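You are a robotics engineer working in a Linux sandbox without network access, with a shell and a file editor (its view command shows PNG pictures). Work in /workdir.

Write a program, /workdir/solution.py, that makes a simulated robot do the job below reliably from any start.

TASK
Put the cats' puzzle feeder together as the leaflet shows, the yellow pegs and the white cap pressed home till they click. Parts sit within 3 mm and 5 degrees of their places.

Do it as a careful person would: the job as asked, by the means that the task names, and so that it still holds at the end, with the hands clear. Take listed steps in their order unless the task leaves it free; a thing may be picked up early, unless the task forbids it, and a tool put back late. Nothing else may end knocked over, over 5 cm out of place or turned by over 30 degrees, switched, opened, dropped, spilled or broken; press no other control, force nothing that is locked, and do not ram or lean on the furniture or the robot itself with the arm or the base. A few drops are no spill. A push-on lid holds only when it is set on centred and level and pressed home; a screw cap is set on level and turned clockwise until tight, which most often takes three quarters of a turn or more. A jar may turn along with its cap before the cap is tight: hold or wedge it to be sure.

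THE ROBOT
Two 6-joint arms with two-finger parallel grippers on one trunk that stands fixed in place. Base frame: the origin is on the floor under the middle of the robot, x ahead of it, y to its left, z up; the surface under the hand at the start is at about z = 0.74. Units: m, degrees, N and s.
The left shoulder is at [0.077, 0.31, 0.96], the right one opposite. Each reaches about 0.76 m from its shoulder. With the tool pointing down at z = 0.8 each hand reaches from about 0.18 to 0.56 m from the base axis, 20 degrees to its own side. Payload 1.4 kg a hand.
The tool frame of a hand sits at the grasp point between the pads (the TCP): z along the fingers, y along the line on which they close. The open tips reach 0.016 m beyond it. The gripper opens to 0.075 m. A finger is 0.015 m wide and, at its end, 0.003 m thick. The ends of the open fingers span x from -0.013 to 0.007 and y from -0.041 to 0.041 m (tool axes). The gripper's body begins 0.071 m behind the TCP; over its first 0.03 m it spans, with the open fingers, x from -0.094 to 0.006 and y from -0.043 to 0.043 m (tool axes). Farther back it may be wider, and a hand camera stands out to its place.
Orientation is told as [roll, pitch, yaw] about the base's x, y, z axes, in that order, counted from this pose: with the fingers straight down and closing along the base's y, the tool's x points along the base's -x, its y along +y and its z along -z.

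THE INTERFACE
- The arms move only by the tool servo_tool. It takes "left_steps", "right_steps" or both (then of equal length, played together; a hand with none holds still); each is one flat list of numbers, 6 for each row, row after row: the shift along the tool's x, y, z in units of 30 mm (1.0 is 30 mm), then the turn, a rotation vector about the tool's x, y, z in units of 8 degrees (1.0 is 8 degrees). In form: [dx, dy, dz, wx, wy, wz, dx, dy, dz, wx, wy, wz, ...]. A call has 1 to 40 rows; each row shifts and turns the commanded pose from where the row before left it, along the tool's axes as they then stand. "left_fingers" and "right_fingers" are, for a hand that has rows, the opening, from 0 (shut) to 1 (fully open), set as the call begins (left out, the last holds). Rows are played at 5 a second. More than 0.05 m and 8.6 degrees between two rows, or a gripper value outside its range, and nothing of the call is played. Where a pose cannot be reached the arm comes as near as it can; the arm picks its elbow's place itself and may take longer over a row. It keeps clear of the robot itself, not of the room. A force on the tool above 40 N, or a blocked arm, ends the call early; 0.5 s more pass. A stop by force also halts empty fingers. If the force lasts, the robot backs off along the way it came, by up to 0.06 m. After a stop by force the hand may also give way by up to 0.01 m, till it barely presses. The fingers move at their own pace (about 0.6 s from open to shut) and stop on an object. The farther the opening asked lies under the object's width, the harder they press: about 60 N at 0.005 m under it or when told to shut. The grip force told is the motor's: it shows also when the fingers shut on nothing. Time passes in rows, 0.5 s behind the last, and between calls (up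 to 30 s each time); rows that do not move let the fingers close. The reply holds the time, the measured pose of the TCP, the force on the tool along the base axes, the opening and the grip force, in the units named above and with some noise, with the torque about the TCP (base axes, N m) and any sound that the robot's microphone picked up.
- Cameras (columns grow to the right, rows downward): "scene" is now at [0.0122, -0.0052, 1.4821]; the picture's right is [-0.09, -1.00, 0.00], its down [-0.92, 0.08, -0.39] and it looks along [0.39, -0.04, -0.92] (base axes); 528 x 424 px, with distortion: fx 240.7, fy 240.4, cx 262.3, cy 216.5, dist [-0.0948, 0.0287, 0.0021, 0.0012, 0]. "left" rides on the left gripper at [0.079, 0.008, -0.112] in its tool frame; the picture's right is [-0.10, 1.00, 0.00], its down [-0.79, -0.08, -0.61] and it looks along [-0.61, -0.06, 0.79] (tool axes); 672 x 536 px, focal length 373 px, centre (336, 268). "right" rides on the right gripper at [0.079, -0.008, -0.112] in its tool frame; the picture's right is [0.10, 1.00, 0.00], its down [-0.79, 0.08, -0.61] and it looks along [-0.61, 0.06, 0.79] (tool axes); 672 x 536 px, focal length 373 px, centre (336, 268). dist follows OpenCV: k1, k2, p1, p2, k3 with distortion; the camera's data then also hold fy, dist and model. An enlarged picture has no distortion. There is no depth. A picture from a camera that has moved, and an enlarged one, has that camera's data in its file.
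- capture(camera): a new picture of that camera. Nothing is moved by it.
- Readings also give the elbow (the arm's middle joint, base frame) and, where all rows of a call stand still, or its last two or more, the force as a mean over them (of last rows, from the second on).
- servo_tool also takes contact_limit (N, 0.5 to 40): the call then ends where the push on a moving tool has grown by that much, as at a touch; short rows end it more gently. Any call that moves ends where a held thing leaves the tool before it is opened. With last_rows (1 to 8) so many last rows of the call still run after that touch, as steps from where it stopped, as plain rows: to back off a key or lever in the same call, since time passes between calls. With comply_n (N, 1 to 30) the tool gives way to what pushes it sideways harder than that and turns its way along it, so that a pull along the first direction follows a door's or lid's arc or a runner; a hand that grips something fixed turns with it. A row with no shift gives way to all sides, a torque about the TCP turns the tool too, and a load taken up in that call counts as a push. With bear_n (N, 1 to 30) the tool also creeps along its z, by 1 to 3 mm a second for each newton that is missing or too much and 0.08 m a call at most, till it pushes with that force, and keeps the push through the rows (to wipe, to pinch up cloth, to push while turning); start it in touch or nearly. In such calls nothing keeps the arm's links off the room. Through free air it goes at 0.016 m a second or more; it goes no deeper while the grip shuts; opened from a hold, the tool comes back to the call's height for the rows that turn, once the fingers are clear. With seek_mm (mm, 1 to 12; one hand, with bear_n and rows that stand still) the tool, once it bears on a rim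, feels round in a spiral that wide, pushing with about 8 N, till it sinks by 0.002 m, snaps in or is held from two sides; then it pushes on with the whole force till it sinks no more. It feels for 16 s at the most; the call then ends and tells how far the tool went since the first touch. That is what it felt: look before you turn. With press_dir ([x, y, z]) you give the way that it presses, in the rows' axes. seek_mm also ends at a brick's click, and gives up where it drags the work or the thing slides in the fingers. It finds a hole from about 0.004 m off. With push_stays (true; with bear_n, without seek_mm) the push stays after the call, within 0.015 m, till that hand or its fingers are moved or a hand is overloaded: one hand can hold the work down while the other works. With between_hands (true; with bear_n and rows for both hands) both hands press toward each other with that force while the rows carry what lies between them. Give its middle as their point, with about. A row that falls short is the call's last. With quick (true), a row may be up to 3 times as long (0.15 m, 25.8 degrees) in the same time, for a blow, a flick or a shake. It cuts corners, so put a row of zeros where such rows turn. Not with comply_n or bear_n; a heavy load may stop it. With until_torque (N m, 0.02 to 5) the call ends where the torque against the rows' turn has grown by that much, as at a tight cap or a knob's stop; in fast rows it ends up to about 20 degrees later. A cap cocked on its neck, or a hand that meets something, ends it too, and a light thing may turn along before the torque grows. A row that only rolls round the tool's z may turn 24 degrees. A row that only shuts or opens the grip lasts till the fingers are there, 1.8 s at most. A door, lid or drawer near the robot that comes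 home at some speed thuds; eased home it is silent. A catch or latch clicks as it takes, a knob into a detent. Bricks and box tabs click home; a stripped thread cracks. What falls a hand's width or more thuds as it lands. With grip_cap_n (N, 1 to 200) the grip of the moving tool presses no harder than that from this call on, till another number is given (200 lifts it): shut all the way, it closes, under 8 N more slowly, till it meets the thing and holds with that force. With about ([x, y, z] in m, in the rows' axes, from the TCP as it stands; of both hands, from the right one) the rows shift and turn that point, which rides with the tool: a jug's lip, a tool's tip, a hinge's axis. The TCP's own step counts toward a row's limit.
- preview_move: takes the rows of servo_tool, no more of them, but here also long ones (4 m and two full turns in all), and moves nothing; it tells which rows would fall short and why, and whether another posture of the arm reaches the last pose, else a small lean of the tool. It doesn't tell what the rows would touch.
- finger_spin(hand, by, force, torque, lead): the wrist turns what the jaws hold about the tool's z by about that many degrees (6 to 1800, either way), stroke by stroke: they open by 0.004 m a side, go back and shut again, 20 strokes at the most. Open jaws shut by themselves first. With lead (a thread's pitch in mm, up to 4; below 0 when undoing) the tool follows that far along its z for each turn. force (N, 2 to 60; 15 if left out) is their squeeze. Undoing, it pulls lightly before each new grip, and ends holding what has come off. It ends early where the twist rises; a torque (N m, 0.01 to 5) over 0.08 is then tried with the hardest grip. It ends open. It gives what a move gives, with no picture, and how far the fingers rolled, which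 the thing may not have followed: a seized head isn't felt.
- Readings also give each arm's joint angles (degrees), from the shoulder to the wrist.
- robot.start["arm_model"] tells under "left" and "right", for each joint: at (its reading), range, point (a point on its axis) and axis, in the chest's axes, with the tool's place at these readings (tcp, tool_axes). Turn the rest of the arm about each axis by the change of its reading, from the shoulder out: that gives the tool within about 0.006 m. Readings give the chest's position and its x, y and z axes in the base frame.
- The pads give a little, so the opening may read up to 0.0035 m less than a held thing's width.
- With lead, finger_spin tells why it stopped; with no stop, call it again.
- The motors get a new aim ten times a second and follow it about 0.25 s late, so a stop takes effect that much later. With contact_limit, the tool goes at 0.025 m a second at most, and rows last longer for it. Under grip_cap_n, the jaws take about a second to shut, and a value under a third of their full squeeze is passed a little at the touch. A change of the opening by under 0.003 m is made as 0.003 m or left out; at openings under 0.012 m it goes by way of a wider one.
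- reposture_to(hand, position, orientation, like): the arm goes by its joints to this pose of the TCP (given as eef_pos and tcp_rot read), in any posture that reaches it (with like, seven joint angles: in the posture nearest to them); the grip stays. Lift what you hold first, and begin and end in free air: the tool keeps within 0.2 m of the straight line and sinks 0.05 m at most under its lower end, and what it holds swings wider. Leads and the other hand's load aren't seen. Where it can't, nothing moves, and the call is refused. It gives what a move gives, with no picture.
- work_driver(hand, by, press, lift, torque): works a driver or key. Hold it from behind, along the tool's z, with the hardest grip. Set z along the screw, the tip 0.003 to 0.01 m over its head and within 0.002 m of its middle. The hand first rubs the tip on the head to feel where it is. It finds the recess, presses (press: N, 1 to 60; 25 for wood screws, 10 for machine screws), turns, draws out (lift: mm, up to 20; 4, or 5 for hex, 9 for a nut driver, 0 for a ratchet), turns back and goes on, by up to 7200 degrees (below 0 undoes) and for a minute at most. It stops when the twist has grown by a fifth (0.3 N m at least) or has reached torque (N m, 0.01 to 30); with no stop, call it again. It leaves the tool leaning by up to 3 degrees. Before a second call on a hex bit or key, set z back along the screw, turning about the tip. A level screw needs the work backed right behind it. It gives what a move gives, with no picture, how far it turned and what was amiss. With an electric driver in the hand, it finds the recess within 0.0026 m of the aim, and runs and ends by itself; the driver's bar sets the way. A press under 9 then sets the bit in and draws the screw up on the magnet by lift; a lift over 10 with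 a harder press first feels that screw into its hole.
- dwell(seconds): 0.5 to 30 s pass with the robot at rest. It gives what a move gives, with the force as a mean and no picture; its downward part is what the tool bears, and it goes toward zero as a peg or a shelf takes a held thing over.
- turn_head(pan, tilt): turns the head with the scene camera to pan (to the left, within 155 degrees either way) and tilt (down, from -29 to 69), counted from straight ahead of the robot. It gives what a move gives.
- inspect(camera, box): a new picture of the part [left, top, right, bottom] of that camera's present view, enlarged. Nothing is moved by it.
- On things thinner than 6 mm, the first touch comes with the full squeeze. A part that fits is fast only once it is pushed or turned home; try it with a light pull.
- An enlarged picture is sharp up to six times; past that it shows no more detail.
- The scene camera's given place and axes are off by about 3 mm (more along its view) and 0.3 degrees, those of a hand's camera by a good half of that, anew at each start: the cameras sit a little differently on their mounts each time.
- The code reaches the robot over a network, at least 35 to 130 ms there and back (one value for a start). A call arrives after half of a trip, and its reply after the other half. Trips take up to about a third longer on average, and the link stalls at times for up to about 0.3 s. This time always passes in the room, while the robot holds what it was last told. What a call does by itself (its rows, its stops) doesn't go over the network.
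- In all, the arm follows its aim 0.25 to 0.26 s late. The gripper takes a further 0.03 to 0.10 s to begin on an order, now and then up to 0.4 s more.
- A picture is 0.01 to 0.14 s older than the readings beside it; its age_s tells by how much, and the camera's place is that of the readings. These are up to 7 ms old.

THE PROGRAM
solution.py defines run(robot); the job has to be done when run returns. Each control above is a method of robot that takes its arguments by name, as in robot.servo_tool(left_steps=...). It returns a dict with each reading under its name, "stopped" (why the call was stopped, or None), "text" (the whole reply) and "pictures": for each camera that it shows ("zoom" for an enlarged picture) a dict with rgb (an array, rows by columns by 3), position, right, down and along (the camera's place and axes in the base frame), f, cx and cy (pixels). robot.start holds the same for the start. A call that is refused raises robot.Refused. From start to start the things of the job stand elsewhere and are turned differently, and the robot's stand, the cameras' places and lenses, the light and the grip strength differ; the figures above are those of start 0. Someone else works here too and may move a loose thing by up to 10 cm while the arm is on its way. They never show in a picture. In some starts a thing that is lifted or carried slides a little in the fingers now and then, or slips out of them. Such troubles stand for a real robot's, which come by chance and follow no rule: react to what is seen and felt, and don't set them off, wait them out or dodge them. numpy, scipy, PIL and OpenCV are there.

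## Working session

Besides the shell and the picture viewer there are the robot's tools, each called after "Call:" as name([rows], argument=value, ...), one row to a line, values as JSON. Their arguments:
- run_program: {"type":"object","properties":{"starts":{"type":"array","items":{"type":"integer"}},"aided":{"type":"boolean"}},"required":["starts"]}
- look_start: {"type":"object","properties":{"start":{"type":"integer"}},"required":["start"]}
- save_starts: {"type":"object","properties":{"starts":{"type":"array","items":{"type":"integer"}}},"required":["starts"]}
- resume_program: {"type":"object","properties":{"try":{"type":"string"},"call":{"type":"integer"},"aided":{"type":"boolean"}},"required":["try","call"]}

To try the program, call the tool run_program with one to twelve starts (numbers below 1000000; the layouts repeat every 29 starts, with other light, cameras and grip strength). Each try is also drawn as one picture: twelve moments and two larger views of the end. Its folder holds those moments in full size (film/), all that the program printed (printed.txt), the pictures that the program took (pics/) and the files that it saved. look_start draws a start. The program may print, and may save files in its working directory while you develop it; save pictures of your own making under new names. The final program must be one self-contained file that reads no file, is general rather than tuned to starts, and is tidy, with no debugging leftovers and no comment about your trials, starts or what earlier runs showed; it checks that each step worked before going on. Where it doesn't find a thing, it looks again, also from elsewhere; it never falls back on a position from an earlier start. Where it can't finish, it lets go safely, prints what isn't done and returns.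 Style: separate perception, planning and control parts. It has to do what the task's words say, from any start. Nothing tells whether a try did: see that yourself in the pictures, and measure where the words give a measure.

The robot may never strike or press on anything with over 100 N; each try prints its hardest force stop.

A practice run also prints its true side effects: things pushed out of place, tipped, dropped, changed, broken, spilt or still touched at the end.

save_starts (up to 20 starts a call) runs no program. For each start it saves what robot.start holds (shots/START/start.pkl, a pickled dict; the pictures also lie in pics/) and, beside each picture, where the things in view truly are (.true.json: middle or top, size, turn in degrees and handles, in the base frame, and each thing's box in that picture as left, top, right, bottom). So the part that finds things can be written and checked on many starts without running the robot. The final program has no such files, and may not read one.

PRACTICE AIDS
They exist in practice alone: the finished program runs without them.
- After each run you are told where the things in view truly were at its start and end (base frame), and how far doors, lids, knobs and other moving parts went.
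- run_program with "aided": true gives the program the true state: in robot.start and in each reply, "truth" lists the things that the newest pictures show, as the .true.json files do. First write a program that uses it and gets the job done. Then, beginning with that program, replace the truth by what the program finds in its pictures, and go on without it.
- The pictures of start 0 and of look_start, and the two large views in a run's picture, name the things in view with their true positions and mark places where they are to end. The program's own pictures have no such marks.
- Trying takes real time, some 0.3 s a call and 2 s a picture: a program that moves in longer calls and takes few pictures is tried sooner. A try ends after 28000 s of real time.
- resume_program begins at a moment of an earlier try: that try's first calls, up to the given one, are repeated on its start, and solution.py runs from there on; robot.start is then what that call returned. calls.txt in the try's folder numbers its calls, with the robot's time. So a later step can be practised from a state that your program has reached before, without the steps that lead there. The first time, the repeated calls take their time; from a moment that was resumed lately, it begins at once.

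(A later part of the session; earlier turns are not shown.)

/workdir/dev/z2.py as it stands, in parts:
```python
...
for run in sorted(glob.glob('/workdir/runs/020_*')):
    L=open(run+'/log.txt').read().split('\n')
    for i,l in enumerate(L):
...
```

Call:
run_program(starts=[0,1,4,6,7,9,10,12,13], aided=true)

```text
start 0: the program ran to its end; ended at 378 s after 244 calls; force stops 0; side effects: none; picture: runs/025_start0/film.png
truly, at the start (base frame, m): puzzle board middle [0.49, -0.049, 0.773], turned -135.0 degrees; treat cup middle [0.461, 0.209, 0.764], turned -170.0 degrees; cup lid middle [0.286, 0.275, 0.754], turned -71.0 degrees; treat cup middle [0.443, 0.411, 0.758], turned 97.0 degrees; cup lid middle [0.53, 0.317, 0.76], turned -90.0 degrees; treat cup middle [0.561, 0.416, 0.758], turned 158.0 degrees; cup lid middle [0.55, 0.248, 0.76], turned -10.0 degrees; paw tunnel middle [0.61, -0.42, 0.777], turned -90.0 degrees; paddle spinner middle [0.48, -0.457, 0.76], turned -135.0 degrees; puzzle peg middle [0.348, -0.347, 0.747], turned -165.0 degrees; puzzle peg middle [0.662, -0.327, 0.752], turned -74.0 degrees; puzzle peg middle [0.555, -0.393, 0.754], turned 95.0 degrees; puzzle peg middle [0.66, -0.359, 0.753], turned 56.0 degrees; axle cap middle [0.363, -0.426, 0.749], turned -146.0 degrees; cup board middle [0.53, 0.275, 0.743], turned -90.0 degrees; spinner board middle [0.53, -0.385, 0.75], turned -90.0 degrees
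truly, at the end (base frame, m): puzzle board middle [0.49, -0.049, 0.773], turned -135.0 degrees; treat cup middle [0.461, 0.209, 0.764], turned -170.0 degrees; cup lid middle [0.286, 0.275, 0.754], turned -71.0 degrees; treat cup middle [0.443, 0.411, 0.758], turned 97.0 degrees; cup lid middle [0.53, 0.317, 0.76], turned -90.0 degrees; treat cup middle [0.561, 0.416, 0.758], turned 158.0 degrees; cup lid middle [0.55, 0.248, 0.76], turned -10.0 degrees; paw tunnel middle [0.296, 0.07, 0.767], turned -33.0 degrees; paddle spinner middle [0.478, -0.458, 0.76], turned -135.0 degrees; puzzle peg middle [0.348, -0.347, 0.747], turned -165.0 degrees; puzzle peg middle [0.683, -0.317, 0.748], turned 104.0 degrees; puzzle peg middle [0.554, -0.394, 0.754], turned -9.0 degrees; puzzle peg middle [0.677, -0.367, 0.749], turned 105.0 degrees; axle cap middle [0.363, -0.426, 0.749], turned -146.0 degrees

start 1: the program ran to its end; ended at 231 s after 165 calls; force stops 0; side effects: none; picture: runs/025_start1/film.png
truly, at the start (base frame, m): puzzle board middle [0.45, 0.035, 0.773], turned -47.0 degrees; treat cup middle [0.274, 0.274, 0.758], turned -152.0 degrees; cup lid middle [0.397, 0.378, 0.759], turned -155.0 degrees; treat cup middle [0.517, 0.371, 0.764], turned 96.0 degrees; cup lid middle [0.487, 0.513, 0.754], turned -71.0 degrees; cup lid middle [0.59, 0.507, 0.754], turned -155.0 degrees; paw tunnel middle [0.572, -0.199, 0.77], turned -80.0 degrees; paddle spinner middle [0.522, -0.377, 0.76], turned -100.0 degrees; puzzle peg middle [0.369, -0.238, 0.747], turned 3.0 degrees; puzzle peg middle [0.652, -0.28, 0.753], turned -125.0 degrees; puzzle peg middle [0.519, -0.291, 0.753], turned -145.0 degrees; puzzle peg middle [0.61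, -0.285, 0.753], turned -93.0 degrees; axle cap middle [0.372, -0.313, 0.749], turned 29.0 degrees; cup board middle [0.53, 0.375, 0.743], turned -90.0 degrees; spinner board middle [0.541, -0.299, 0.75], turned -87.0 degrees
truly, at the end (base frame, m): puzzle board middle [0.45, 0.035, 0.773], turned -47.0 degrees; treat cup middle [0.274, 0.274, 0.758], turned -152.0 degrees; cup lid middle [0.397, 0.378, 0.759], turned -155.0 degrees; treat cup middle [0.517, 0.371, 0.764], turned 96.0 degrees; cup lid middle [0.487, 0.513, 0.754], turned -71.0 degrees; treat cup middle [0.613, 0.335, 0.764], turned -90.0 degrees; cup lid middle [0.59, 0.507, 0.754], turned -155.0 degrees; paw tunnel middle [0.325, -0.421, 0.767], turned -135.0 degrees; paddle spinner middle [0.521, -0.382, 0.76], turned -102.0 degrees; puzzle peg middle [0.369, -0.238, 0.747], turned 3.0 degrees; puzzle peg middle [0.685, -0.301, 0.751], turned -71.0 degrees; puzzle peg middle [0.522, -0.296, 0.754], turned -146.0 degrees; puzzle peg middle [0.597, -0.291, 0.753], turned -107.0 degrees; axle cap middle [0.372, -0.313, 0.749], turned 29.0 degrees

start 4: the program ran to its end; ended at 389 s after 258 calls; force stops 0; side effects: none; picture: runs/025_start4/film.png
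truly, at the start (base frame, m): puzzle board middle [0.508, 0.083, 0.773], turned -52.0 degrees; treat cup middle [0.247, 0.261, 0.758], turned 166.0 degrees; cup lid middle [0.4, 0.384, 0.76], turned -166.0 degrees; treat cup middle [0.532, 0.345, 0.764], turned -53.0 degrees; cup lid middle [0.532, 0.465, 0.758], turned -35.0 degrees; cup lid middle [0.634, 0.44, 0.76], turned 141.0 degrees; paw tunnel middle [0.564, -0.151, 0.768], turned 176.0 degrees; paddle spinner middle [0.515, -0.32, 0.76], turned -45.0 degrees; puzzle peg middle [0.348, -0.232, 0.748], turned 155.0 degrees; puzzle peg middle [0.689, -0.31, 0.747], turned -177.0 degrees; puzzle peg middle [0.424, -0.434, 0.748], turned -96.0 degrees; puzzle peg middle [0.66, -0.256, 0.752], turned 46.0 degrees; axle cap middle [0.306, -0.323, 0.749], turned -24.0 degrees; cup board middle [0.53, 0.375, 0.743], turned -90.0 degrees; spinner board middle [0.53, -0.285, 0.75], turned -90.0 degrees
truly, at the end (base frame, m): puzzle board middle [0.508, 0.083, 0.773], turned -52.0 degrees; treat cup middle [0.247, 0.261, 0.758], turned 166.0 degrees; cup lid middle [0.4, 0.384, 0.76], turned -166.0 degrees; treat cup middle [0.532, 0.345, 0.764], turned -53.0 degrees; cup lid middle [0.532, 0.465, 0.758], turned -35.0 degrees; treat cup middle [0.613, 0.335, 0.764], turned -90.0 degrees; cup lid middle [0.634, 0.44, 0.76], turned 141.0 degrees; paw tunnel middle [0.297, 0.002, 0.768], turned 164.0 degrees; paddle spinner middle [0.517, -0.316, 0.76], turned -43.0 degrees; puzzle peg middle [0.348, -0.232, 0.748], turned 155.0 degrees; puzzle peg middle [0.717, -0.377, 0.748], turned -17.0 degrees; puzzle peg middle [0.424, -0.434, 0.748], turned -96.0 degrees; puzzle peg middle [0.683, -0.237, 0.75], turned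 77.0 degrees; axle cap middle [0.306, -0.323, 0.749], turned -24.0 degrees

start 6: the program ran to its end; ended at 225 s after 169 calls; force stops 0; side effects: none; picture: runs/025_start6/film.png
truly, at the start (base frame, m): puzzle board middle [0.517, 0.111, 0.773], turned 165.0 degrees; treat cup middle [0.276, 0.286, 0.758], turned -146.0 degrees; cup lid middle [0.33, 0.476, 0.754], turned 58.0 degrees; treat cup middle [0.48, 0.357, 0.764], turned 67.0 degrees; cup lid middle [0.485, 0.45, 0.76], turned 138.0 degrees; treat cup middle [0.551, 0.338, 0.764], turned -98.0 degrees; cup lid middle [0.565, 0.462, 0.76], turned -84.0 degrees; paw tunnel middle [0.61, -0.32, 0.777], turned -90.0 degrees; paddle spinner middle [0.526, -0.34, 0.76], turned -171.0 degrees; puzzle peg middle [0.422, -0.197, 0.753], turned 37.0 degrees; puzzle peg middle [0.516, -0.206, 0.753], turned -86.0 degrees; puzzle peg middle [0.527, -0.27, 0.753], turned -126.0 degrees; puzzle peg middle [0.641, -0.404, 0.747], turned -81.0 degrees; axle cap middle [0.435, -0.32, 0.755], turned 0.0 degrees; cup board middle [0.474, 0.389, 0.743], turned -98.0 degrees; spinner board middle [0.53, -0.285, 0.75], turned -90.0 degrees
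truly, at the end (base frame, m): puzzle board middle [0.517, 0.111, 0.773], turned 165.0 degrees; treat cup middle [0.276, 0.286, 0.758], turned -146.0 degrees; cup lid middle [0.33, 0.476, 0.754], turned 58.0 degrees; treat cup middle [0.48, 0.357, 0.764], turned 67.0 degrees; cup lid middle [0.485, 0.45, 0.76], turned 138.0 degrees; treat cup middle [0.551, 0.338, 0.764], turned -98.0 degrees; cup lid middle [0.565, 0.462, 0.76], turned -84.0 degrees; paw tunnel middle [0.325, -0.054, 0.767], turned -45.0 degrees; paddle spinner middle [0.526, -0.34, 0.76], turned -171.0 degrees; puzzle peg middle [0.422, -0.197, 0.753], turned 27.0 degrees; puzzle peg middle [0.516, -0.206, 0.754], turned -86.0 degrees; puzzle peg middle [0.527, -0.27, 0.754], turned -126.0 degrees; puzzle peg middle [0.657, -0.395, 0.748], turned 108.0 degrees; axle cap middle [0.435, -0.32, 0.755], turned 0.0 degrees; cup board middle [0.474, 0.389, 0.743], turned -98.0 degrees

start 7: the program ran to its end; ended at 338 s after 257 calls; force stops 0; side effects: none; picture: runs/025_start7/film.png
truly, at the start (base frame, m): puzzle board middle [0.445, -0.057, 0.773], turned 98.0 degrees; treat cup middle [0.464, 0.19, 0.763], turned 66.0 degrees; cup lid middle [0.311, 0.385, 0.754], turned -152.0 degrees; treat cup middle [0.468, 0.3, 0.764], turned 86.0 degrees; cup lid middle [0.585, 0.401, 0.754], turned -103.0 degrees; treat cup middle [0.617, 0.249, 0.764], turned 159.0 degrees; cup lid middle [0.506, 0.424, 0.754], turned 106.0 degrees; paw tunnel middle [0.62, -0.424, 0.777], turned -86.0 degrees; paddle spinner middle [0.526, -0.431, 0.76], turned -41.0 degrees; puzzle peg middle [0.34, -0.381, 0.747], turned 137.0 degrees; puzzle peg middle [0.505, -0.345, 0.777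], turned 4.0 degrees; puzzle peg middle [0.658, -0.487, 0.747], turned -88.0 degrees; puzzle peg middle [0.641, -0.364, 0.753], turned 98.0 degrees; axle cap middle [0.394, -0.407, 0.749], turned -132.0 degrees; spinner board middle [0.538, -0.395, 0.75], turned -86.0 degrees; cup board middle [0.53, 0.275, 0.743], turned -90.0 degrees
truly, at the end (base frame, m): puzzle board middle [0.445, -0.057, 0.773], turned 98.0 degrees; treat cup middle [0.464, 0.19, 0.763], turned 66.0 degrees; cup lid middle [0.311, 0.385, 0.754], turned -152.0 degrees; treat cup middle [0.468, 0.3, 0.764], turned 86.0 degrees; cup lid middle [0.585, 0.401, 0.754], turned -103.0 degrees; treat cup middle [0.617, 0.249, 0.764], turned 159.0 degrees; cup lid middle [0.506, 0.424, 0.754], turned 106.0 degrees; paw tunnel middle [0.24, -0.473, 0.767], turned -178.0 degrees; paddle spinner middle [0.268, -0.515, 0.754], turned -95.0 degrees; puzzle peg middle [0.34, -0.381, 0.747], turned 137.0 degrees; puzzle peg middle [0.781, -0.551, 0.748], turned 22.0 degrees; puzzle peg middle [0.746, -0.522, 0.748], turned 179.0 degrees; puzzle peg middle [0.282, -0.461, 0.748], turned 38.0 degrees; axle cap middle [0.363, -0.417, 0.749], turned 142.0 degrees; spinner board middle [0.401, -0.628, 0.75], turned -137.0 degrees

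start 9: the program ran to its end; ended at 289 s after 197 calls; force stops 0; side effects: none; picture: runs/025_start9/film.png
truly, at the start (base frame, m): puzzle board middle [0.435, -0.048, 0.773], turned 99.0 degrees; treat cup middle [0.432, 0.226, 0.764], turned -87.0 degrees; cup lid middle [0.441, 0.391, 0.754], turned -82.0 degrees; treat cup middle [0.529, 0.409, 0.758], turned -98.0 degrees; cup lid middle [0.507, 0.254, 0.76], turned -135.0 degrees; treat cup middle [0.598, 0.234, 0.764], turned -87.0 degrees; cup lid middle [0.594, 0.316, 0.76], turned -87.0 degrees; paw tunnel middle [0.702, -0.389, 0.768], turned 99.0 degrees; paddle spinner middle [0.521, -0.468, 0.76], turned 169.0 degrees; puzzle peg middle [0.39, -0.334, 0.747], turned 179.0 degrees; puzzle peg middle [0.678, -0.454, 0.749], turned -83.0 degrees; puzzle peg middle [0.554, -0.39, 0.753], turned -36.0 degrees; puzzle peg middle [0.664, -0.326, 0.752], turned 61.0 degrees; axle cap middle [0.435, -0.42, 0.755], turned 0.0 degrees; spinner board middle [0.53, -0.385, 0.75], turned -90.0 degrees; cup board middle [0.513, 0.27, 0.743], turned -87.0 degrees
truly, at the end (base frame, m): puzzle board middle [0.435, -0.048, 0.773], turned 99.0 degrees; treat cup middle [0.432, 0.226, 0.764], turned -87.0 degrees; cup lid middle [0.441, 0.391, 0.754], turned -82.0 degrees; treat cup middle [0.529, 0.409, 0.758], turned -98.0 degrees; cup lid middle [0.507, 0.254, 0.76], turned -135.0 degrees; treat cup middle [0.598, 0.234, 0.764], turned -87.0 degrees; cup lid middle [0.594, 0.316, 0.76], turned -87.0 degrees; paw tunnel middle [0.33, -0.498, 0.768], turned 0.0 degrees; paddle spinner middle [0.519, -0.467, 0.76], turned 170.0 degrees; puzzle peg middle [0.39, -0.334, 0.747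], turned 179.0 degrees; puzzle peg middle [0.684, -0.456, 0.748], turned -134.0 degrees; puzzle peg middle [0.552, -0.39, 0.754], turned -36.0 degrees; puzzle peg middle [0.741, -0.332, 0.748], turned -5.0 degrees; axle cap middle [0.433, -0.421, 0.755], turned 1.0 degrees

start 10: the program ran to its end; ended at 260 s after 193 calls; force stops 0; side effects: none; picture: runs/025_start10/film.png
truly, at the start (base frame, m): puzzle board middle [0.481, -0.133, 0.773], turned 161.0 degrees; treat cup middle [0.474, 0.162, 0.764], turned -100.0 degrees; cup lid middle [0.35, 0.215, 0.754], turned -43.0 degrees; treat cup middle [0.58, 0.185, 0.764], turned -90.0 degrees; cup lid middle [0.539, 0.358, 0.754], turned -31.0 degrees; treat cup middle [0.663, 0.185, 0.764], turned -90.0 degrees; cup lid middle [0.574, 0.265, 0.76], turned -7.0 degrees; paw tunnel middle [0.705, -0.561, 0.768], turned -153.0 degrees; paddle spinner middle [0.565, -0.47, 0.76], turned -45.0 degrees; puzzle peg middle [0.416, -0.387, 0.747], turned -154.0 degrees; puzzle peg middle [0.691, -0.41, 0.753], turned 94.0 degrees; puzzle peg middle [0.644, -0.414, 0.765], turned -179.0 degrees; puzzle peg middle [0.722, -0.365, 0.747], turned 6.0 degrees; axle cap middle [0.417, -0.477, 0.749], turned -139.0 degrees; spinner board middle [0.58, -0.435, 0.75], turned -90.0 degrees; cup board middle [0.58, 0.225, 0.743], turned -90.0 degrees
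truly, at the end (base frame, m): puzzle board middle [0.481, -0.133, 0.773], turned 161.0 degrees; treat cup middle [0.474, 0.162, 0.764], turned -100.0 degrees; cup lid middle [0.35, 0.215, 0.754], turned -43.0 degrees; treat cup middle [0.58, 0.185, 0.764], turned -90.0 degrees; cup lid middle [0.539, 0.358, 0.754], turned -31.0 degrees; treat cup middle [0.663, 0.185, 0.764], turned -90.0 degrees; cup lid middle [0.574, 0.265, 0.76], turned -7.0 degrees; paw tunnel middle [0.315, -0.488, 0.768], turned 162.0 degrees; paddle spinner middle [0.567, -0.47, 0.76], turned -45.0 degrees; puzzle peg middle [0.416, -0.387, 0.747], turned -154.0 degrees; puzzle peg middle [0.695, -0.409, 0.753], turned 93.0 degrees; puzzle peg middle [0.66, -0.419, 0.759], turned -100.0 degrees; puzzle peg middle [0.755, -0.417, 0.748], turned -166.0 degrees; axle cap middle [0.417, -0.477, 0.749], turned -139.0 degrees

start 12: the program ran to its end; ended at 159 s after 110 calls; force stops 3, the hardest at 40 N; side effects: none; picture: runs/025_start12/film.png
truly, at the start (base frame, m): puzzle board middle [0.437, -0.086, 0.773], turned -172.0 degrees; treat cup middle [0.46, 0.262, 0.764], turned 177.0 degrees; cup lid middle [0.334, 0.253, 0.754], turned -114.0 degrees; treat cup middle [0.576, 0.229, 0.764], turned -80.0 degrees; cup lid middle [0.483, 0.407, 0.754], turned -159.0 degrees; treat cup middle [0.605, 0.415, 0.758], turned 55.0 degrees; cup lid middle [0.56, 0.318, 0.76], turned 105.0 degrees; paddle spinner middle [0.454, -0.469, 0.76], turned 108.0 degrees; puzzle peg middle [0.436, -0.374, 0.753], turned -150.0 degrees; puzzle peg middle [0.563, -0.258, 0.747], turned 72.0 degrees; puzzle peg middle [0.685, -0.332, 0.747], turned -13.0 degrees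; puzzle peg middle [0.54, -0.518, 0.748], turned 58.0 degrees; axle cap middle [0.345, -0.423, 0.749], turned 86.0 degrees; spinner board middle [0.531, -0.385, 0.75], turned -93.0 degrees; cup board middle [0.53, 0.275, 0.743], turned -90.0 degrees
truly, at the end (base frame, m): puzzle board middle [0.437, -0.086, 0.773], turned -172.0 degrees; treat cup middle [0.46, 0.262, 0.764], turned 177.0 degrees; cup lid middle [0.334, 0.253, 0.754], turned -114.0 degrees; treat cup middle [0.576, 0.229, 0.764], turned -80.0 degrees; cup lid middle [0.483, 0.407, 0.754], turned -159.0 degrees; treat cup middle [0.605, 0.415, 0.758], turned 55.0 degrees; cup lid middle [0.56, 0.318, 0.76], turned 105.0 degrees; paw tunnel middle [0.329, -0.492, 0.767], turned -138.0 degrees; paddle spinner middle [0.453, -0.469, 0.76], turned 108.0 degrees; puzzle peg middle [0.436, -0.374, 0.754], turned -150.0 degrees; puzzle peg middle [0.563, -0.258, 0.747], turned 72.0 degrees; puzzle peg middle [0.69, -0.333, 0.747], turned -13.0 degrees; puzzle peg middle [0.54, -0.518, 0.748], turned 58.0 degrees; axle cap middle [0.345, -0.423, 0.749], turned 86.0 degrees; spinner board middle [0.531, -0.385, 0.75], turned -93.0 degrees; kraft card bundle middle [0.85, -0.41, 0.757], turned -88.0 degrees
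Traceback (most recent call last):
  File "solution.py", line 2662, in attempt
    o=grasp(arm,pick,job.scene)
  File "solution.py", line 2194, in grasp
    arm.travel(raised(pick.tool, LOOKING_HEIGHT), Relief.of(scene), pick.opening)
    ~~~~~~~~~~^^^^^^^^^^^^^^^^^^^^^^^^^^^^^^^^^^^^^^^^^^^^^^^^^^^^^^^^^^^^^^^^^^^
  File "solution.py", line 2077, in travel
    self.swing(raised(goal, max(level - goal[2, 3], 0)), width)
    ~~~~~~~~~~^^^^^^^^^^^^^^^^^^^^^^^^^^^^^^^^^^^^^^^^^^^^^^^^^
  File "solution.py", line 2067, in swing
    self.play(np.concatenate([way, way[-1:].repeat(pause, 0)]), width)
    ~~~~~~~~~^^^^^^^^^^^^^^^^^^^^^^^^^^^^^^^^^^^^^^^^^^^^^^^^^^^^^^^^^
  File "solution.py", line 2032, in play
    raise Stopped(f"the {self.side} arm was stopped: {reply['stopped']}")
<run_path>.Stopped: the right arm was stopped: stopped in row 31 (right hand): the force on the tool passed its limit at 40 N (the readings are from after the stop); the commanded pose is now the measured one

During handling of the above exception, another exception occurred:

Traceback (most recent call last):
  File "solution.py", line 2648, in run
    try: _run(_Robot(robot))
         ~~~~^^^^^^^^^^^^^^^
  File "solution.py", line 2686, in _bench
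    pick=max(c,key=lambda p:p.merit+1.0*('roll' in _class(p))+.8*('end' in _class(p))); done.add(_class(pick)); attempt(pick)
                                                                                                                ~~~~~~~^^^^^^
  File "solution.py", line 2670, in attempt
    log('RESULT FAIL',tag,e); arm.held=None; arm.let_go(); arm.rise(.05,way_in(arm.tool))
                                                           ~~~~~~~~^^^^^^^^^^^^^^^^^^^^^^
  File "solution.py", line 2052, in rise
    self.go(goal, 0.012)
    ~~~~~~~^^^^^^^^^^^^^
  File "solution.py", line 2614, in g
    r=f(*a,**k); after(r,*a,**k); return r
  File "solution.py", line 2042, in go
    return self.play(np.concatenate([blend(self.read, read, min(step, 0.006)), [read] * 5]), width)
           ~~~~~~~~~^^^^^^^^^^^^^^^^^^^^^^^^^^^^^^^^^^^^^^^^^^^^^^^^^^^^^^^^^^^^^^^^^^^^^^^^^^^^^^^
  File "solution.py", line 2032, in play
    raise Stopped(f"the {self.side} arm was stopped: {reply['stopped']}")
<run_path>.Stopped: the right arm was stopped: stopped in row 6 (right hand): the force on the tool passed its limit at 40 N (the readings are from after the stop); the commanded pose is now the measured one

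start 13: the program ran to its end; ended at 228 s after 161 calls; force stops 0; side effects: none; picture: runs/025_start13/film.png
truly, at the start (base frame, m): puzzle board middle [0.434, 0.07, 0.773], turned -19.0 degrees; treat cup middle [0.39, 0.264, 0.758], turned -81.0 degrees; cup lid middle [0.273, 0.347, 0.754], turned 131.0 degrees; treat cup middle [0.541, 0.355, 0.764], turned 27.0 degrees; cup lid middle [0.541, 0.451, 0.76], turned -120.0 degrees; treat cup middle [0.613, 0.335, 0.764], turned -90.0 degrees; cup lid middle [0.613, 0.417, 0.76], turned -90.0 degrees; paw tunnel middle [0.617, -0.395, 0.767], turned 163.0 degrees; paddle spinner middle [0.522, -0.286, 0.76], turned -114.0 degrees; puzzle peg middle [0.442, -0.287, 0.753], turned 38.0 degrees; puzzle peg middle [0.671, -0.263, 0.747], turned 2.0 degrees; puzzle peg middle [0.586, -0.208, 0.753], turned -89.0 degrees; puzzle peg middle [0.448, -0.357, 0.753], turned -64.0 degrees; axle cap middle [0.435, -0.32, 0.755], turned 0.0 degrees; cup board middle [0.53, 0.375, 0.743], turned -90.0 degrees; spinner board middle [0.53, -0.285, 0.75], turned -90.0 degrees
truly, at the end (base frame, m): puzzle board middle [0.434, 0.07, 0.773], turned -19.0 degrees; treat cup middle [0.39, 0.264, 0.758], turned -81.0 degrees; cup lid middle [0.273, 0.347, 0.754], turned 131.0 degrees; treat cup middle [0.541, 0.355, 0.764], turned 27.0 degrees; cup lid middle [0.541, 0.451, 0.76], turned -120.0 degrees; treat cup middle [0.613, 0.335, 0.764], turned -90.0 degrees; cup lid middle [0.613, 0.417, 0.76], turned -90.0 degrees; paw tunnel middle [0.322, -0.126, 0.767], turned -128.0 degrees; paddle spinner middle [0.522, -0.288, 0.76], turned -114.0 degrees; puzzle peg middle [0.443, -0.288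, 0.754], turned 37.0 degrees; puzzle peg middle [0.765, -0.267, 0.748], turned -15.0 degrees; puzzle peg middle [0.594, -0.191, 0.748], turned -84.0 degrees; puzzle peg middle [0.447, -0.358, 0.754], turned -63.0 degrees; axle cap middle [0.434, -0.321, 0.755], turned -1.0 degrees
```

```bash
cd /workdir && cp -r src src_bak_025 && grep -E "TRY|RESULT|SETBACK|!" runs/025_start*/log.txt | cut -c1-220 | sed 's#runs/025_##; s#/log.txt##'
```

```text
start0:42 TRY end -0.1 right r0.56 tilt31 spin12 lean8 m23 el68 w53+14 sc0
start0:53 RESULT ok end -0.1 right r0.56 tilt31 spin12 lean8 m23 el68 w53+14 sc0 held [1.2 -0.1 -0.6 | 0.9 -0.3 0.2] 0.84
start0:69 TRY across -0.8 right r0.60 tilt34 spin10 lean7 m15 el52 w16+12 sc0
start0:79 RESULT ok across -0.8 right r0.60 tilt34 spin10 lean7 m15 el52 w16+12 sc0 held [0.4 -0.0 -0.4 | -0.3 -0.1 -0.8] 0.82
start0:93 TRY roll -2.1 right r0.61 tilt38 spin23 lean-22 m11 el43 w16+9 sc-2
start0:104 RESULT ok roll -2.1 right r0.61 tilt38 spin23 lean-22 m11 el43 w16+9 sc-2 held [0.8 -0.1 3.1 | -0.2 -0.9 -0.3] 0.86
start0:110     ! ['right hand out of reach, approached as far as the arm can: row 9 (row 9: the arm is stretched; short by 0.007 m and 0.0 degrees)'] None
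start0:119 TRY acrosss -1.2 right r0.61 tilt33 spin-3 lean-2 m12 el46 w16+12 sc0
start0:129 RESULT ok acrosss -1.2 right r0.61 tilt33 spin-3 lean-2 m12 el46 w16+12 sc0 held [0.0 -0.2 -1.0 | -0.1 0.4 -0.1] 0.82
start0:143 TRY acrossS -1.8 right r0.61 tilt44 spin30 lean25 m18 el58 w16+14 sc0
start0:152 RESULT ok acrossS -1.8 right r0.61 tilt44 spin30 lean25 m18 el58 w16+14 sc0 held [0.6 0.0 2.0 | -0.6 -3.2 -1.0] 0.76
start0:166 TRY across -0.4 right r0.61 tilt43 spin-26 lean-22 m18 el58 w15+14 sc0
start0:178 RESULT ok across -0.4 right r0.61 tilt43 spin-26 lean-22 m18 el58 w15+14 sc0 held [1.7 0.2 -1.1 | -0.1 2.9 -0.1] 0.85
start0:192 TRY acrosss -1.1 right r0.61 tilt35 spin-15 lean-10 m14 el49 w16+14 sc0
start0:203 RESULT ok acrosss -1.1 right r0.61 tilt35 spin-15 lean-10 m14 el49 w16+14 sc0 held [0.7 -0.1 -2.5 | -0.2 1.0 -0.4] 0.84
start0:209     ! ['right hand out of reach, approached as far as the arm can: row 10 (row 10: the arm is stretched; short by 0.006 m and 0.0 degrees)'] None
start0:218 TRY acrossS -1.8 right r0.61 tilt39 spin13 lean10 m19 el60 w16+14 sc0
start0:229 RESULT ok acrossS -1.8 right r0.61 tilt39 spin13 lean10 m19 el60 w16+14 sc0 held [-3.6 -0.1 1.1 | -0.3 1.0 -0.9] 0.76
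start0:235     ! ['right hand out of reach, approached as far as the arm can: row 20 (row 20: the arm is stretched; short by 0.006 m and 0.0 degrees)'] None
start1:42 TRY end -0.1 right r0.52 tilt20 spin-2 lean-8 m20 el62 w53+14 sc0
start1:52 RESULT ok end -0.1 right r0.52 tilt20 spin-2 lean-8 m20 el62 w53+14 sc0 held [0.3 -0.1 0.3 | 0.7 -0.1 -0.0] 0.82
start1:69 TRY across -1.5 right r0.60 tilt33 spin-33 lean-20 m7 el35 w16+8 sc7
start1:79 RESULT ok across -1.5 right r0.60 tilt33 spin-33 lean-20 m7 el35 w16+8 sc7 held [-1.1 0.1 1.5 | 0.2 -1.3 0.1] 0.91
start1:93 TRY acrosss -1.2 right r0.60 tilt34 spin-11 lean-7 m14 el50 w16+14 sc0
start1:102 RESULT ok acrosss -1.2 right r0.60 tilt34 spin-11 lean-7 m14 el50 w16+14 sc0 held [2.4 0.4 -1.7 | 0.0 -0.1 1.2] 0.91
start1:116 TRY acrossS -1.8 right r0.61 tilt34 spin18 lean12 m13 el48 w16+14 sc0
start1:126 RESULT ok acrossS -1.8 right r0.61 tilt34 spin18 lean12 m13 el48 w16+14 sc0 held [2.3 0.5 -2.7 | 0.5 1.4 1.6] 0.81
start1:140 TRY rolls -2.3 right r0.59 tilt32 spin37 lean-17 m11 el44 w15+9 sc0
start1:151 RESULT ok rolls -2.3 right r0.59 tilt32 spin37 lean-17 m11 el44 w15+9 sc0 held [5.2 -0.8 1.7 | 1.2 -3.0 3.5] 0.88
start10:42 TRY tails -1.8 right r0.70 tilt60 spin1 lean3 m13 el48 w3+14 sc0
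start10:52 RESULT ok tails -1.8 right r0.70 tilt60 spin1 lean3 m13 el48 w3+14 sc0 held [-3.4 -3.2 13.1 | -0.2 -24.6 1.2] 0.45
start10:67 TRY roll -2.9 right r0.66 tilt40 spin-81 lean-22 m6 el34 w15+9 sc2
start10:69 SETBACK otherwise
start10:69 RESULT FAIL roll -2.9 right r0.66 tilt40 spin-81 lean-22 m6 el34 w15+9 sc2 otherwise
start10:80 TRY across -2.6 right r0.63 tilt39 spin11 lean9 m14 el50 w16+2 sc-4
start10:84 SETBACK the peg has moved
start10:84 RESULT FAIL across -2.6 right r0.63 tilt39 spin11 lean9 m14 el50 w16+2 sc-4 the peg has moved
start10:95 TRY roll -1.1 right r0.59 tilt31 spin-67 lean20 m14 el50 w16+14 sc0
start10:105 RESULT ok roll -1.1 right r0.59 tilt31 spin-67 lean20 m14 el50 w16+14 sc0 held [0.1 0.3 1.2 | 0.1 -0.9 -0.5] 0.72
start10:119 TRY across -0.6 right r0.59 tilt40 spin-82 lean-35 m11 el45 w16+14 sc0
start10:129 RESULT ok across -0.6 right r0.59 tilt40 spin-82 lean-35 m11 el45 w16+14 sc0 held [-0.7 -0.2 2.7 | 0.2 -0.7 0.4] 0.84
start10:143 TRY rolls -1.8 right r0.60 tilt31 spin-58 lean9 m17 el56 w16+14 sc0
start10:154 RESULT ok rolls -1.8 right r0.60 tilt31 spin-58 lean9 m17 el56 w16+14 sc0 held [-1.8 0.0 2.9 | -0.0 9.0 0.2] 0.83
start10:168 TRY acrosss -0.9 right r0.60 tilt38 spin-35 lean-24 m14 el50 w16+14 sc0
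start10:179 RESULT ok acrosss -0.9 right r0.60 tilt38 spin-35 lean-24 m14 el50 w16+14 sc0 held [-0.3 0.4 2.3 | -0.6 -0.9 -1.5] 0.88
start12:42 TRY end -0.1 right r0.51 tilt16 spin21 lean12 m15 el51 w53+14 sc0
start12:53 RESULT ok end -0.1 right r0.51 tilt16 spin21 lean12 m15 el51 w53+14 sc0 held [0.3 1.1 1.0 | 0.5 -0.6 -0.0] 0.72
start12:70 TRY end -0.7 right r0.61 tilt35 spin-3 lean2 m14 el50 w58+14 sc0
start12:81 RESULT ok end -0.7 right r0.61 tilt35 spin-3 lean2 m14 el50 w58+14 sc0 held [-1.6 -0.3 6.9 | -0.1 0.6 -0.3] 0.91
start12:95 TRY roll -1.1 right r0.62 tilt30 spin78 lean-12 m12 el46 w15+14 sc0
start12:96     ! ['stopped in row 29 (right hand): the force on the tool passed its limit at 40 N (the readings are from after the stop); the commanded pose is now the measured on'] stopped in row 29 (ri
start12:96 SETBACK the right arm was stopped: stopped in row 29 (right hand): the force on the tool passed its limit at 40 N (the readings are from after the stop); the commanded pose is now the measured
start12:96 RESULT FAIL roll -1.1 right r0.62 tilt30 spin78 lean-12 m12 el46 w15+14 sc0 the right arm was stopped: stopped in row 29 (right hand): the force on the tool passed its limit at 40 N (the readi
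start12:107 TRY ends -1.4 right r0.62 tilt35 spin13 lean14 m8 el37 w58+14 sc0
start12:108     ! ['stopped in row 31 (right hand): the force on the tool passed its limit at 40 N (the readings are from after the stop); the commanded pose is now the measured on'] stopped in row 31 (r
start12:108 SETBACK the right arm was stopped: stopped in row 31 (right hand): the force on the tool passed its limit at 40 N (the readings are from after the stop); the commanded pose is now the measure
start12:108 RESULT FAIL ends -1.4 right r0.62 tilt35 spin13 lean14 m8 el37 w58+14 sc0 the right arm was stopped: stopped in row 31 (right hand): the force on the tool passed its limit at 40 N (the readin
start12:110     ! ['stopped in row 6 (right hand): the force on the tool passed its limit at 40 N (the readings are from after the stop); the commanded pose is now the measured one'] stopped in row 6 (ri
start12:110 SETBACK the right arm was stopped: stopped in row 6 (right hand): the force on the tool passed its limit at 40 N (the readings are from after the stop); the commanded pose is now the measured
start12:    log('RESULT FAIL',tag,e); arm.held=None; arm.let_go(); arm.rise(.05,way_in(arm.tool))
start13:42 TRY end -1.0 right r0.54 tilt30 spin-10 lean20 m19 el61 w56+14 sc0
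start13:52 RESULT ok end -1.0 right r0.54 tilt30 spin-10 lean20 m19 el61 w56+14 sc0 held [-0.1 0.5 -2.1 | -0.3 0.6 -1.4] 0.92
start13:69 TRY end -1.0 right r0.61 tilt35 spin1 lean5 m15 el53 w58+14 sc0
start13:80 RESULT ok end -1.0 right r0.61 tilt35 spin1 lean5 m15 el53 w58+14 sc0 held [-0.4 0.9 2.1 | -0.1 -0.7 0.6] 0.93
start13:86     ! ['right hand out of reach, approached as far as the arm can: row 13 (row 13: the arm is stretched; short by 0.007 m and 0.0 degrees)'] None
start13:95 TRY rolls -2.1 right r0.65 tilt45 spin70 lean23 m16 el53 w16+14 sc0
start13:105 SETBACK the right fingers shut to 0.0000 m instead of 0.0160 m
start13:105 RESULT FAIL rolls -2.1 right r0.65 tilt45 spin70 lean23 m16 el53 w16+14 sc0 the right fingers shut to 0.0000 m instead of 0.0160 m
start13:118 TRY across -0.9 right r0.54 tilt20 spin-7 lean-2 m16 el54 w16+9 sc5
start13:126 SETBACK the right fingers shut to 0.0000 m instead of 0.0160 m
start13:126 RESULT FAIL across -0.9 right r0.54 tilt20 spin-7 lean-2 m16 el54 w16+9 sc5 the right fingers shut to 0.0000 m instead of 0.0160 m
start13:138 TRY acrosss -3.3 right r0.52 tilt39 spin-26 lean-32 m28 el77 w15+8 sc7
start13:147 RESULT ok acrosss -3.3 right r0.52 tilt39 spin-26 lean-32 m28 el77 w15+8 sc7 held [-2.2 0.1 -0.8 | -0.3 1.8 -0.9] 0.72
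start4:42 TRY end -0.1 right r0.52 tilt20 spin70 lean19 m13 el47 w53+14 sc0
start4:52 RESULT ok end -0.1 right r0.52 tilt20 spin70 lean19 m13 el47 w53+14 sc0 held [1.0 0.1 1.3 | -1.6 -1.1 -0.9] 0.74
start4:69 TRY end -0.9 right r0.62 tilt35 spin6 lean8 m8 el38 w58+14 sc0
start4:79 RESULT ok end -0.9 right r0.62 tilt35 spin6 lean8 m8 el38 w58+14 sc0 held [1.8 0.0 0.8 | -0.1 1.3 -0.3] 0.95
start4:93 TRY roll -1.5 right r0.63 tilt33 spin96 lean17 m16 el54 w16+14 sc0
start4:106 RESULT ok roll -1.5 right r0.63 tilt33 spin96 lean17 m16 el54 w16+14 sc0 held [0.9 0.3 3.0 | 0.1 -0.6 -0.6] 0.91
start4:120 TRY rolls -2.0 right r0.63 tilt31 spin75 lean-1 m12 el45 w16+14 sc0
start4:132 RESULT ok rolls -2.0 right r0.63 tilt31 spin75 lean-1 m12 el45 w16+14 sc0 held [-0.7 0.0 5.7 | 0.1 11.5 0.6] 0.91
start4:146 TRY rollS -2.4 right r0.65 tilt39 spin45 lean-5 m11 el44 w15+14 sc0
start4:148 SETBACK the right hand doesn't see the peg where it was
start4:148 RESULT FAIL rollS -2.4 right r0.65 tilt39 spin45 lean-5 m11 el44 w15+14 sc0 the right hand doesn't see the peg where it was
start4:159 TRY across -0.2 right r0.61 tilt34 spin1 lean1 m15 el52 w16+14 sc0
start4:168 RESULT ok across -0.2 right r0.61 tilt34 spin1 lean1 m15 el52 w16+14 sc0 held [1.8 0.4 0.9 | 0.1 -0.3 0.3] 0.81
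start4:182 TRY acrosss -0.9 right r0.61 tilt36 spin-16 lean-11 m15 el52 w16+14 sc0
start4:191 RESULT ok acrosss -0.9 right r0.61 tilt36 spin-16 lean-11 m15 el52 w16+14 sc0 held [2.1 0.3 0.4 | 0.2 -0.6 0.3] 0.85
start4:205 TRY rolls -2.5 right r0.61 tilt33 spin-40 lean15 m9 el40 w16+14 sc0
start4:218 RESULT ok rolls -2.5 right r0.61 tilt33 spin-40 lean15 m9 el40 w16+14 sc0 held [1.2 -0.6 3.4 | -2.1 1.9 -5.8] 0.82
start4:232 TRY roll -1.7 right r0.62 tilt38 spin-30 lean18 m11 el43 w16+14 sc0
start4:244 RESULT ok roll -1.7 right r0.62 tilt38 spin-30 lean18 m11 el43 w16+14 sc0 held [2.4 0.4 3.1 | 0.1 -0.4 0.5] 0.89
start6:42 TRY end -0.1 right r0.54 tilt30 spin2 lean3 m27 el75 w53+14 sc0
start6:52 RESULT ok end -0.1 right r0.54 tilt30 spin2 lean3 m27 el75 w53+14 sc0 held [0.6 0.1 -1.1 | 0.6 -0.4 -0.1] 0.87
start6:69 TRY across -0.1 right r0.57 tilt31 spin15 lean9 m21 el64 w15+14 sc0
start6:80 RESULT ok across -0.1 right r0.57 tilt31 spin15 lean9 m21 el64 w15+14 sc0 held [-1.3 0.4 0.6 | -0.1 -0.2 -0.4] 0.88
start6:94 TRY acrosss -0.8 right r0.57 tilt31 spin-1 lean-1 m22 el67 w15+14 sc0
start6:105 RESULT ok acrosss -0.8 right r0.57 tilt31 spin-1 lean-1 m22 el67 w15+14 sc0 held [-1.6 0.2 -0.7 | 0.2 -1.1 0.8] 0.89
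start6:119 TRY acrossS -1.5 right r0.57 tilt31 spin34 lean19 m17 el56 w15+14 sc0
start6:130 RESULT ok acrossS -1.5 right r0.57 tilt31 spin34 lean19 m17 el56 w15+14 sc0 held [-3.0 0.1 -0.7 | -0.2 1.6 -0.7] 0.83
start6:144 TRY ends -1.6 right r0.59 tilt40 spin-40 lean-28 m16 el54 w58+14 sc0
start6:155 RESULT ok ends -1.6 right r0.59 tilt40 spin-40 lean-28 m16 el54 w58+14 sc0 held [-0.7 0.5 0.8 | -0.8 -1.2 6.3] 0.91
start7:42 TRY end -0.1 right r0.57 tilt30 spin16 lean9 m20 el61 w53+14 sc0
start7:52 RESULT ok end -0.1 right r0.57 tilt30 spin16 lean9 m20 el61 w53+14 sc0 held [0.6 0.2 -1.4 | 0.7 -0.4 0.2] 0.85
start7:69 TRY across -1.1 right r0.57 tilt29 spin16 lean9 m19 el60 w16+3 sc-1
start7:78 RESULT ok across -1.1 right r0.57 tilt29 spin16 lean9 m19 el60 w16+3 sc-1 held [-0.5 0.0 0.4 | 0.1 -0.9 0.3] 0.87
start7:93 TRY acrosss -0.9 right r0.61 tilt34 spin1 lean1 m14 el50 w16+14 sc0
start7:104 RESULT ok acrosss -0.9 right r0.61 tilt34 spin1 lean1 m14 el50 w16+14 sc0 held [-0.5 0.0 -1.4 | 0.1 -0.8 0.6] 0.84
start7:118 TRY acrossS -1.8 right r0.61 tilt41 spin-31 lean-24 m15 el52 w16+14 sc0
start7:128 RESULT ok acrossS -1.8 right r0.61 tilt41 spin-31 lean-24 m15 el52 w16+14 sc0 held [-2.0 0.3 -1.2 | -0.4 1.6 -1.1] 0.82
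start7:142 TRY endS -2.1 right r0.62 tilt40 spin20 lean15 m14 el50 w58+14 sc0
start7:150 SETBACK the right fingers shut to 0.0147 m instead of 0.0580 m
start7:150 RESULT FAIL endS -2.1 right r0.62 tilt40 spin20 lean15 m14 el50 w58+14 sc0 the right fingers shut to 0.0147 m instead of 0.0580 m
start7:162 TRY across -0.4 right r0.62 tilt40 spin18 lean15 m14 el50 w16+14 sc0
start7:172 RESULT ok across -0.4 right r0.62 tilt40 spin18 lean15 m14 el50 w16+14 sc0 held [4.9 0.2 5.5 | 0.1 19.5 0.1] 0.86
start7:186 TRY acrosss -1.0 right r0.63 tilt39 spin3 lean2 m12 el46 w16+14 sc0
start7:197 RESULT ok acrosss -1.0 right r0.63 tilt39 spin3 lean2 m12 el46 w16+14 sc0 held [-0.8 -0.1 -1.0 | -0.0 -0.3 0.4] 0.82
start7:211 TRY acrossS -2.1 right r0.64 tilt45 spin-29 lean-26 m11 el44 w16+14 sc0
start7:222 RESULT ok acrossS -2.1 right r0.64 tilt45 spin-29 lean-26 m11 el44 w16+14 sc0 held [-1.3 0.2 0.2 | -0.4 3.0 -0.7] 0.82
start7:236 TRY rollS -2.9 right r0.64 tilt30 spin110 lean12 m8 el47 w16+14 sc0
start7:245 SETBACK the right fingers shut to 0.0000 m instead of 0.0160 m
start7:245 RESULT FAIL rollS -2.9 right r0.64 tilt30 spin110 lean12 m8 el47 w16+14 sc0 the right fingers shut to 0.0000 m instead of 0.0160 m
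start9:42 TRY end -0.7 right r0.64 tilt50 spin14 lean16 m20 el61 w53+14 sc0
start9:53 RESULT ok end -0.7 right r0.64 tilt50 spin14 lean16 m20 el61 w53+14 sc0 held [0.1 -0.0 -2.9 | -0.1 0.5 -0.1] 0.95
start9:70 TRY acrosss -1.3 right r0.61 tilt39 spin31 lean23 m13 el48 w15+14 sc0
start9:80 RESULT ok acrosss -1.3 right r0.61 tilt39 spin31 lean23 m13 el48 w15+14 sc0 held [0.3 0.2 -0.4 | 0.1 4.6 0.1] 0.86
start9:94 TRY across -0.6 right r0.61 tilt36 spin36 lean23 m8 el38 w16+14 sc0
start9:97 SETBACK the right hand doesn't see the peg where it was
start9:97 RESULT FAIL across -0.6 right r0.61 tilt36 spin36 lean23 m8 el38 w16+14 sc0 the right hand doesn't see the peg where it was
start9:108 TRY roll -1.7 right r0.63 tilt40 spin31 lean-16 m12 el46 w16+14 sc0
start9:111 SETBACK otherwise
start9:111 RESULT FAIL roll -1.7 right r0.63 tilt40 spin31 lean-16 m12 el46 w16+14 sc0 otherwise
start9:122 TRY across -0.9 right r0.62 tilt35 spin24 lean-2 m11 el45 w16+14 sc0
start9:134 RESULT ok across -0.9 right r0.62 tilt35 spin24 lean-2 m11 el45 w16+14 sc0 held [2.7 0.1 -1.7 | 0.0 1.0 -0.2] 0.87
start9:148 TRY acrosss -1.4 right r0.64 tilt38 spin3 lean2 m7 el36 w16+14 sc0
start9:159 RESULT ok acrosss -1.4 right r0.64 tilt38 spin3 lean2 m7 el36 w16+14 sc0 held [1.9 0.0 -2.6 | -0.3 0.3 -0.5] 0.88
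start9:173 TRY acrossS -2.9 right r0.63 tilt40 spin-28 lean-21 m8 el38 w16+14 sc0
start9:183 RESULT ok acrossS -2.9 right r0.63 tilt40 spin-28 lean-21 m8 el38 w16+14 sc0 held [-1.9 -0.2 -1.3 | 0.2 -1.3 0.7] 0.81
```

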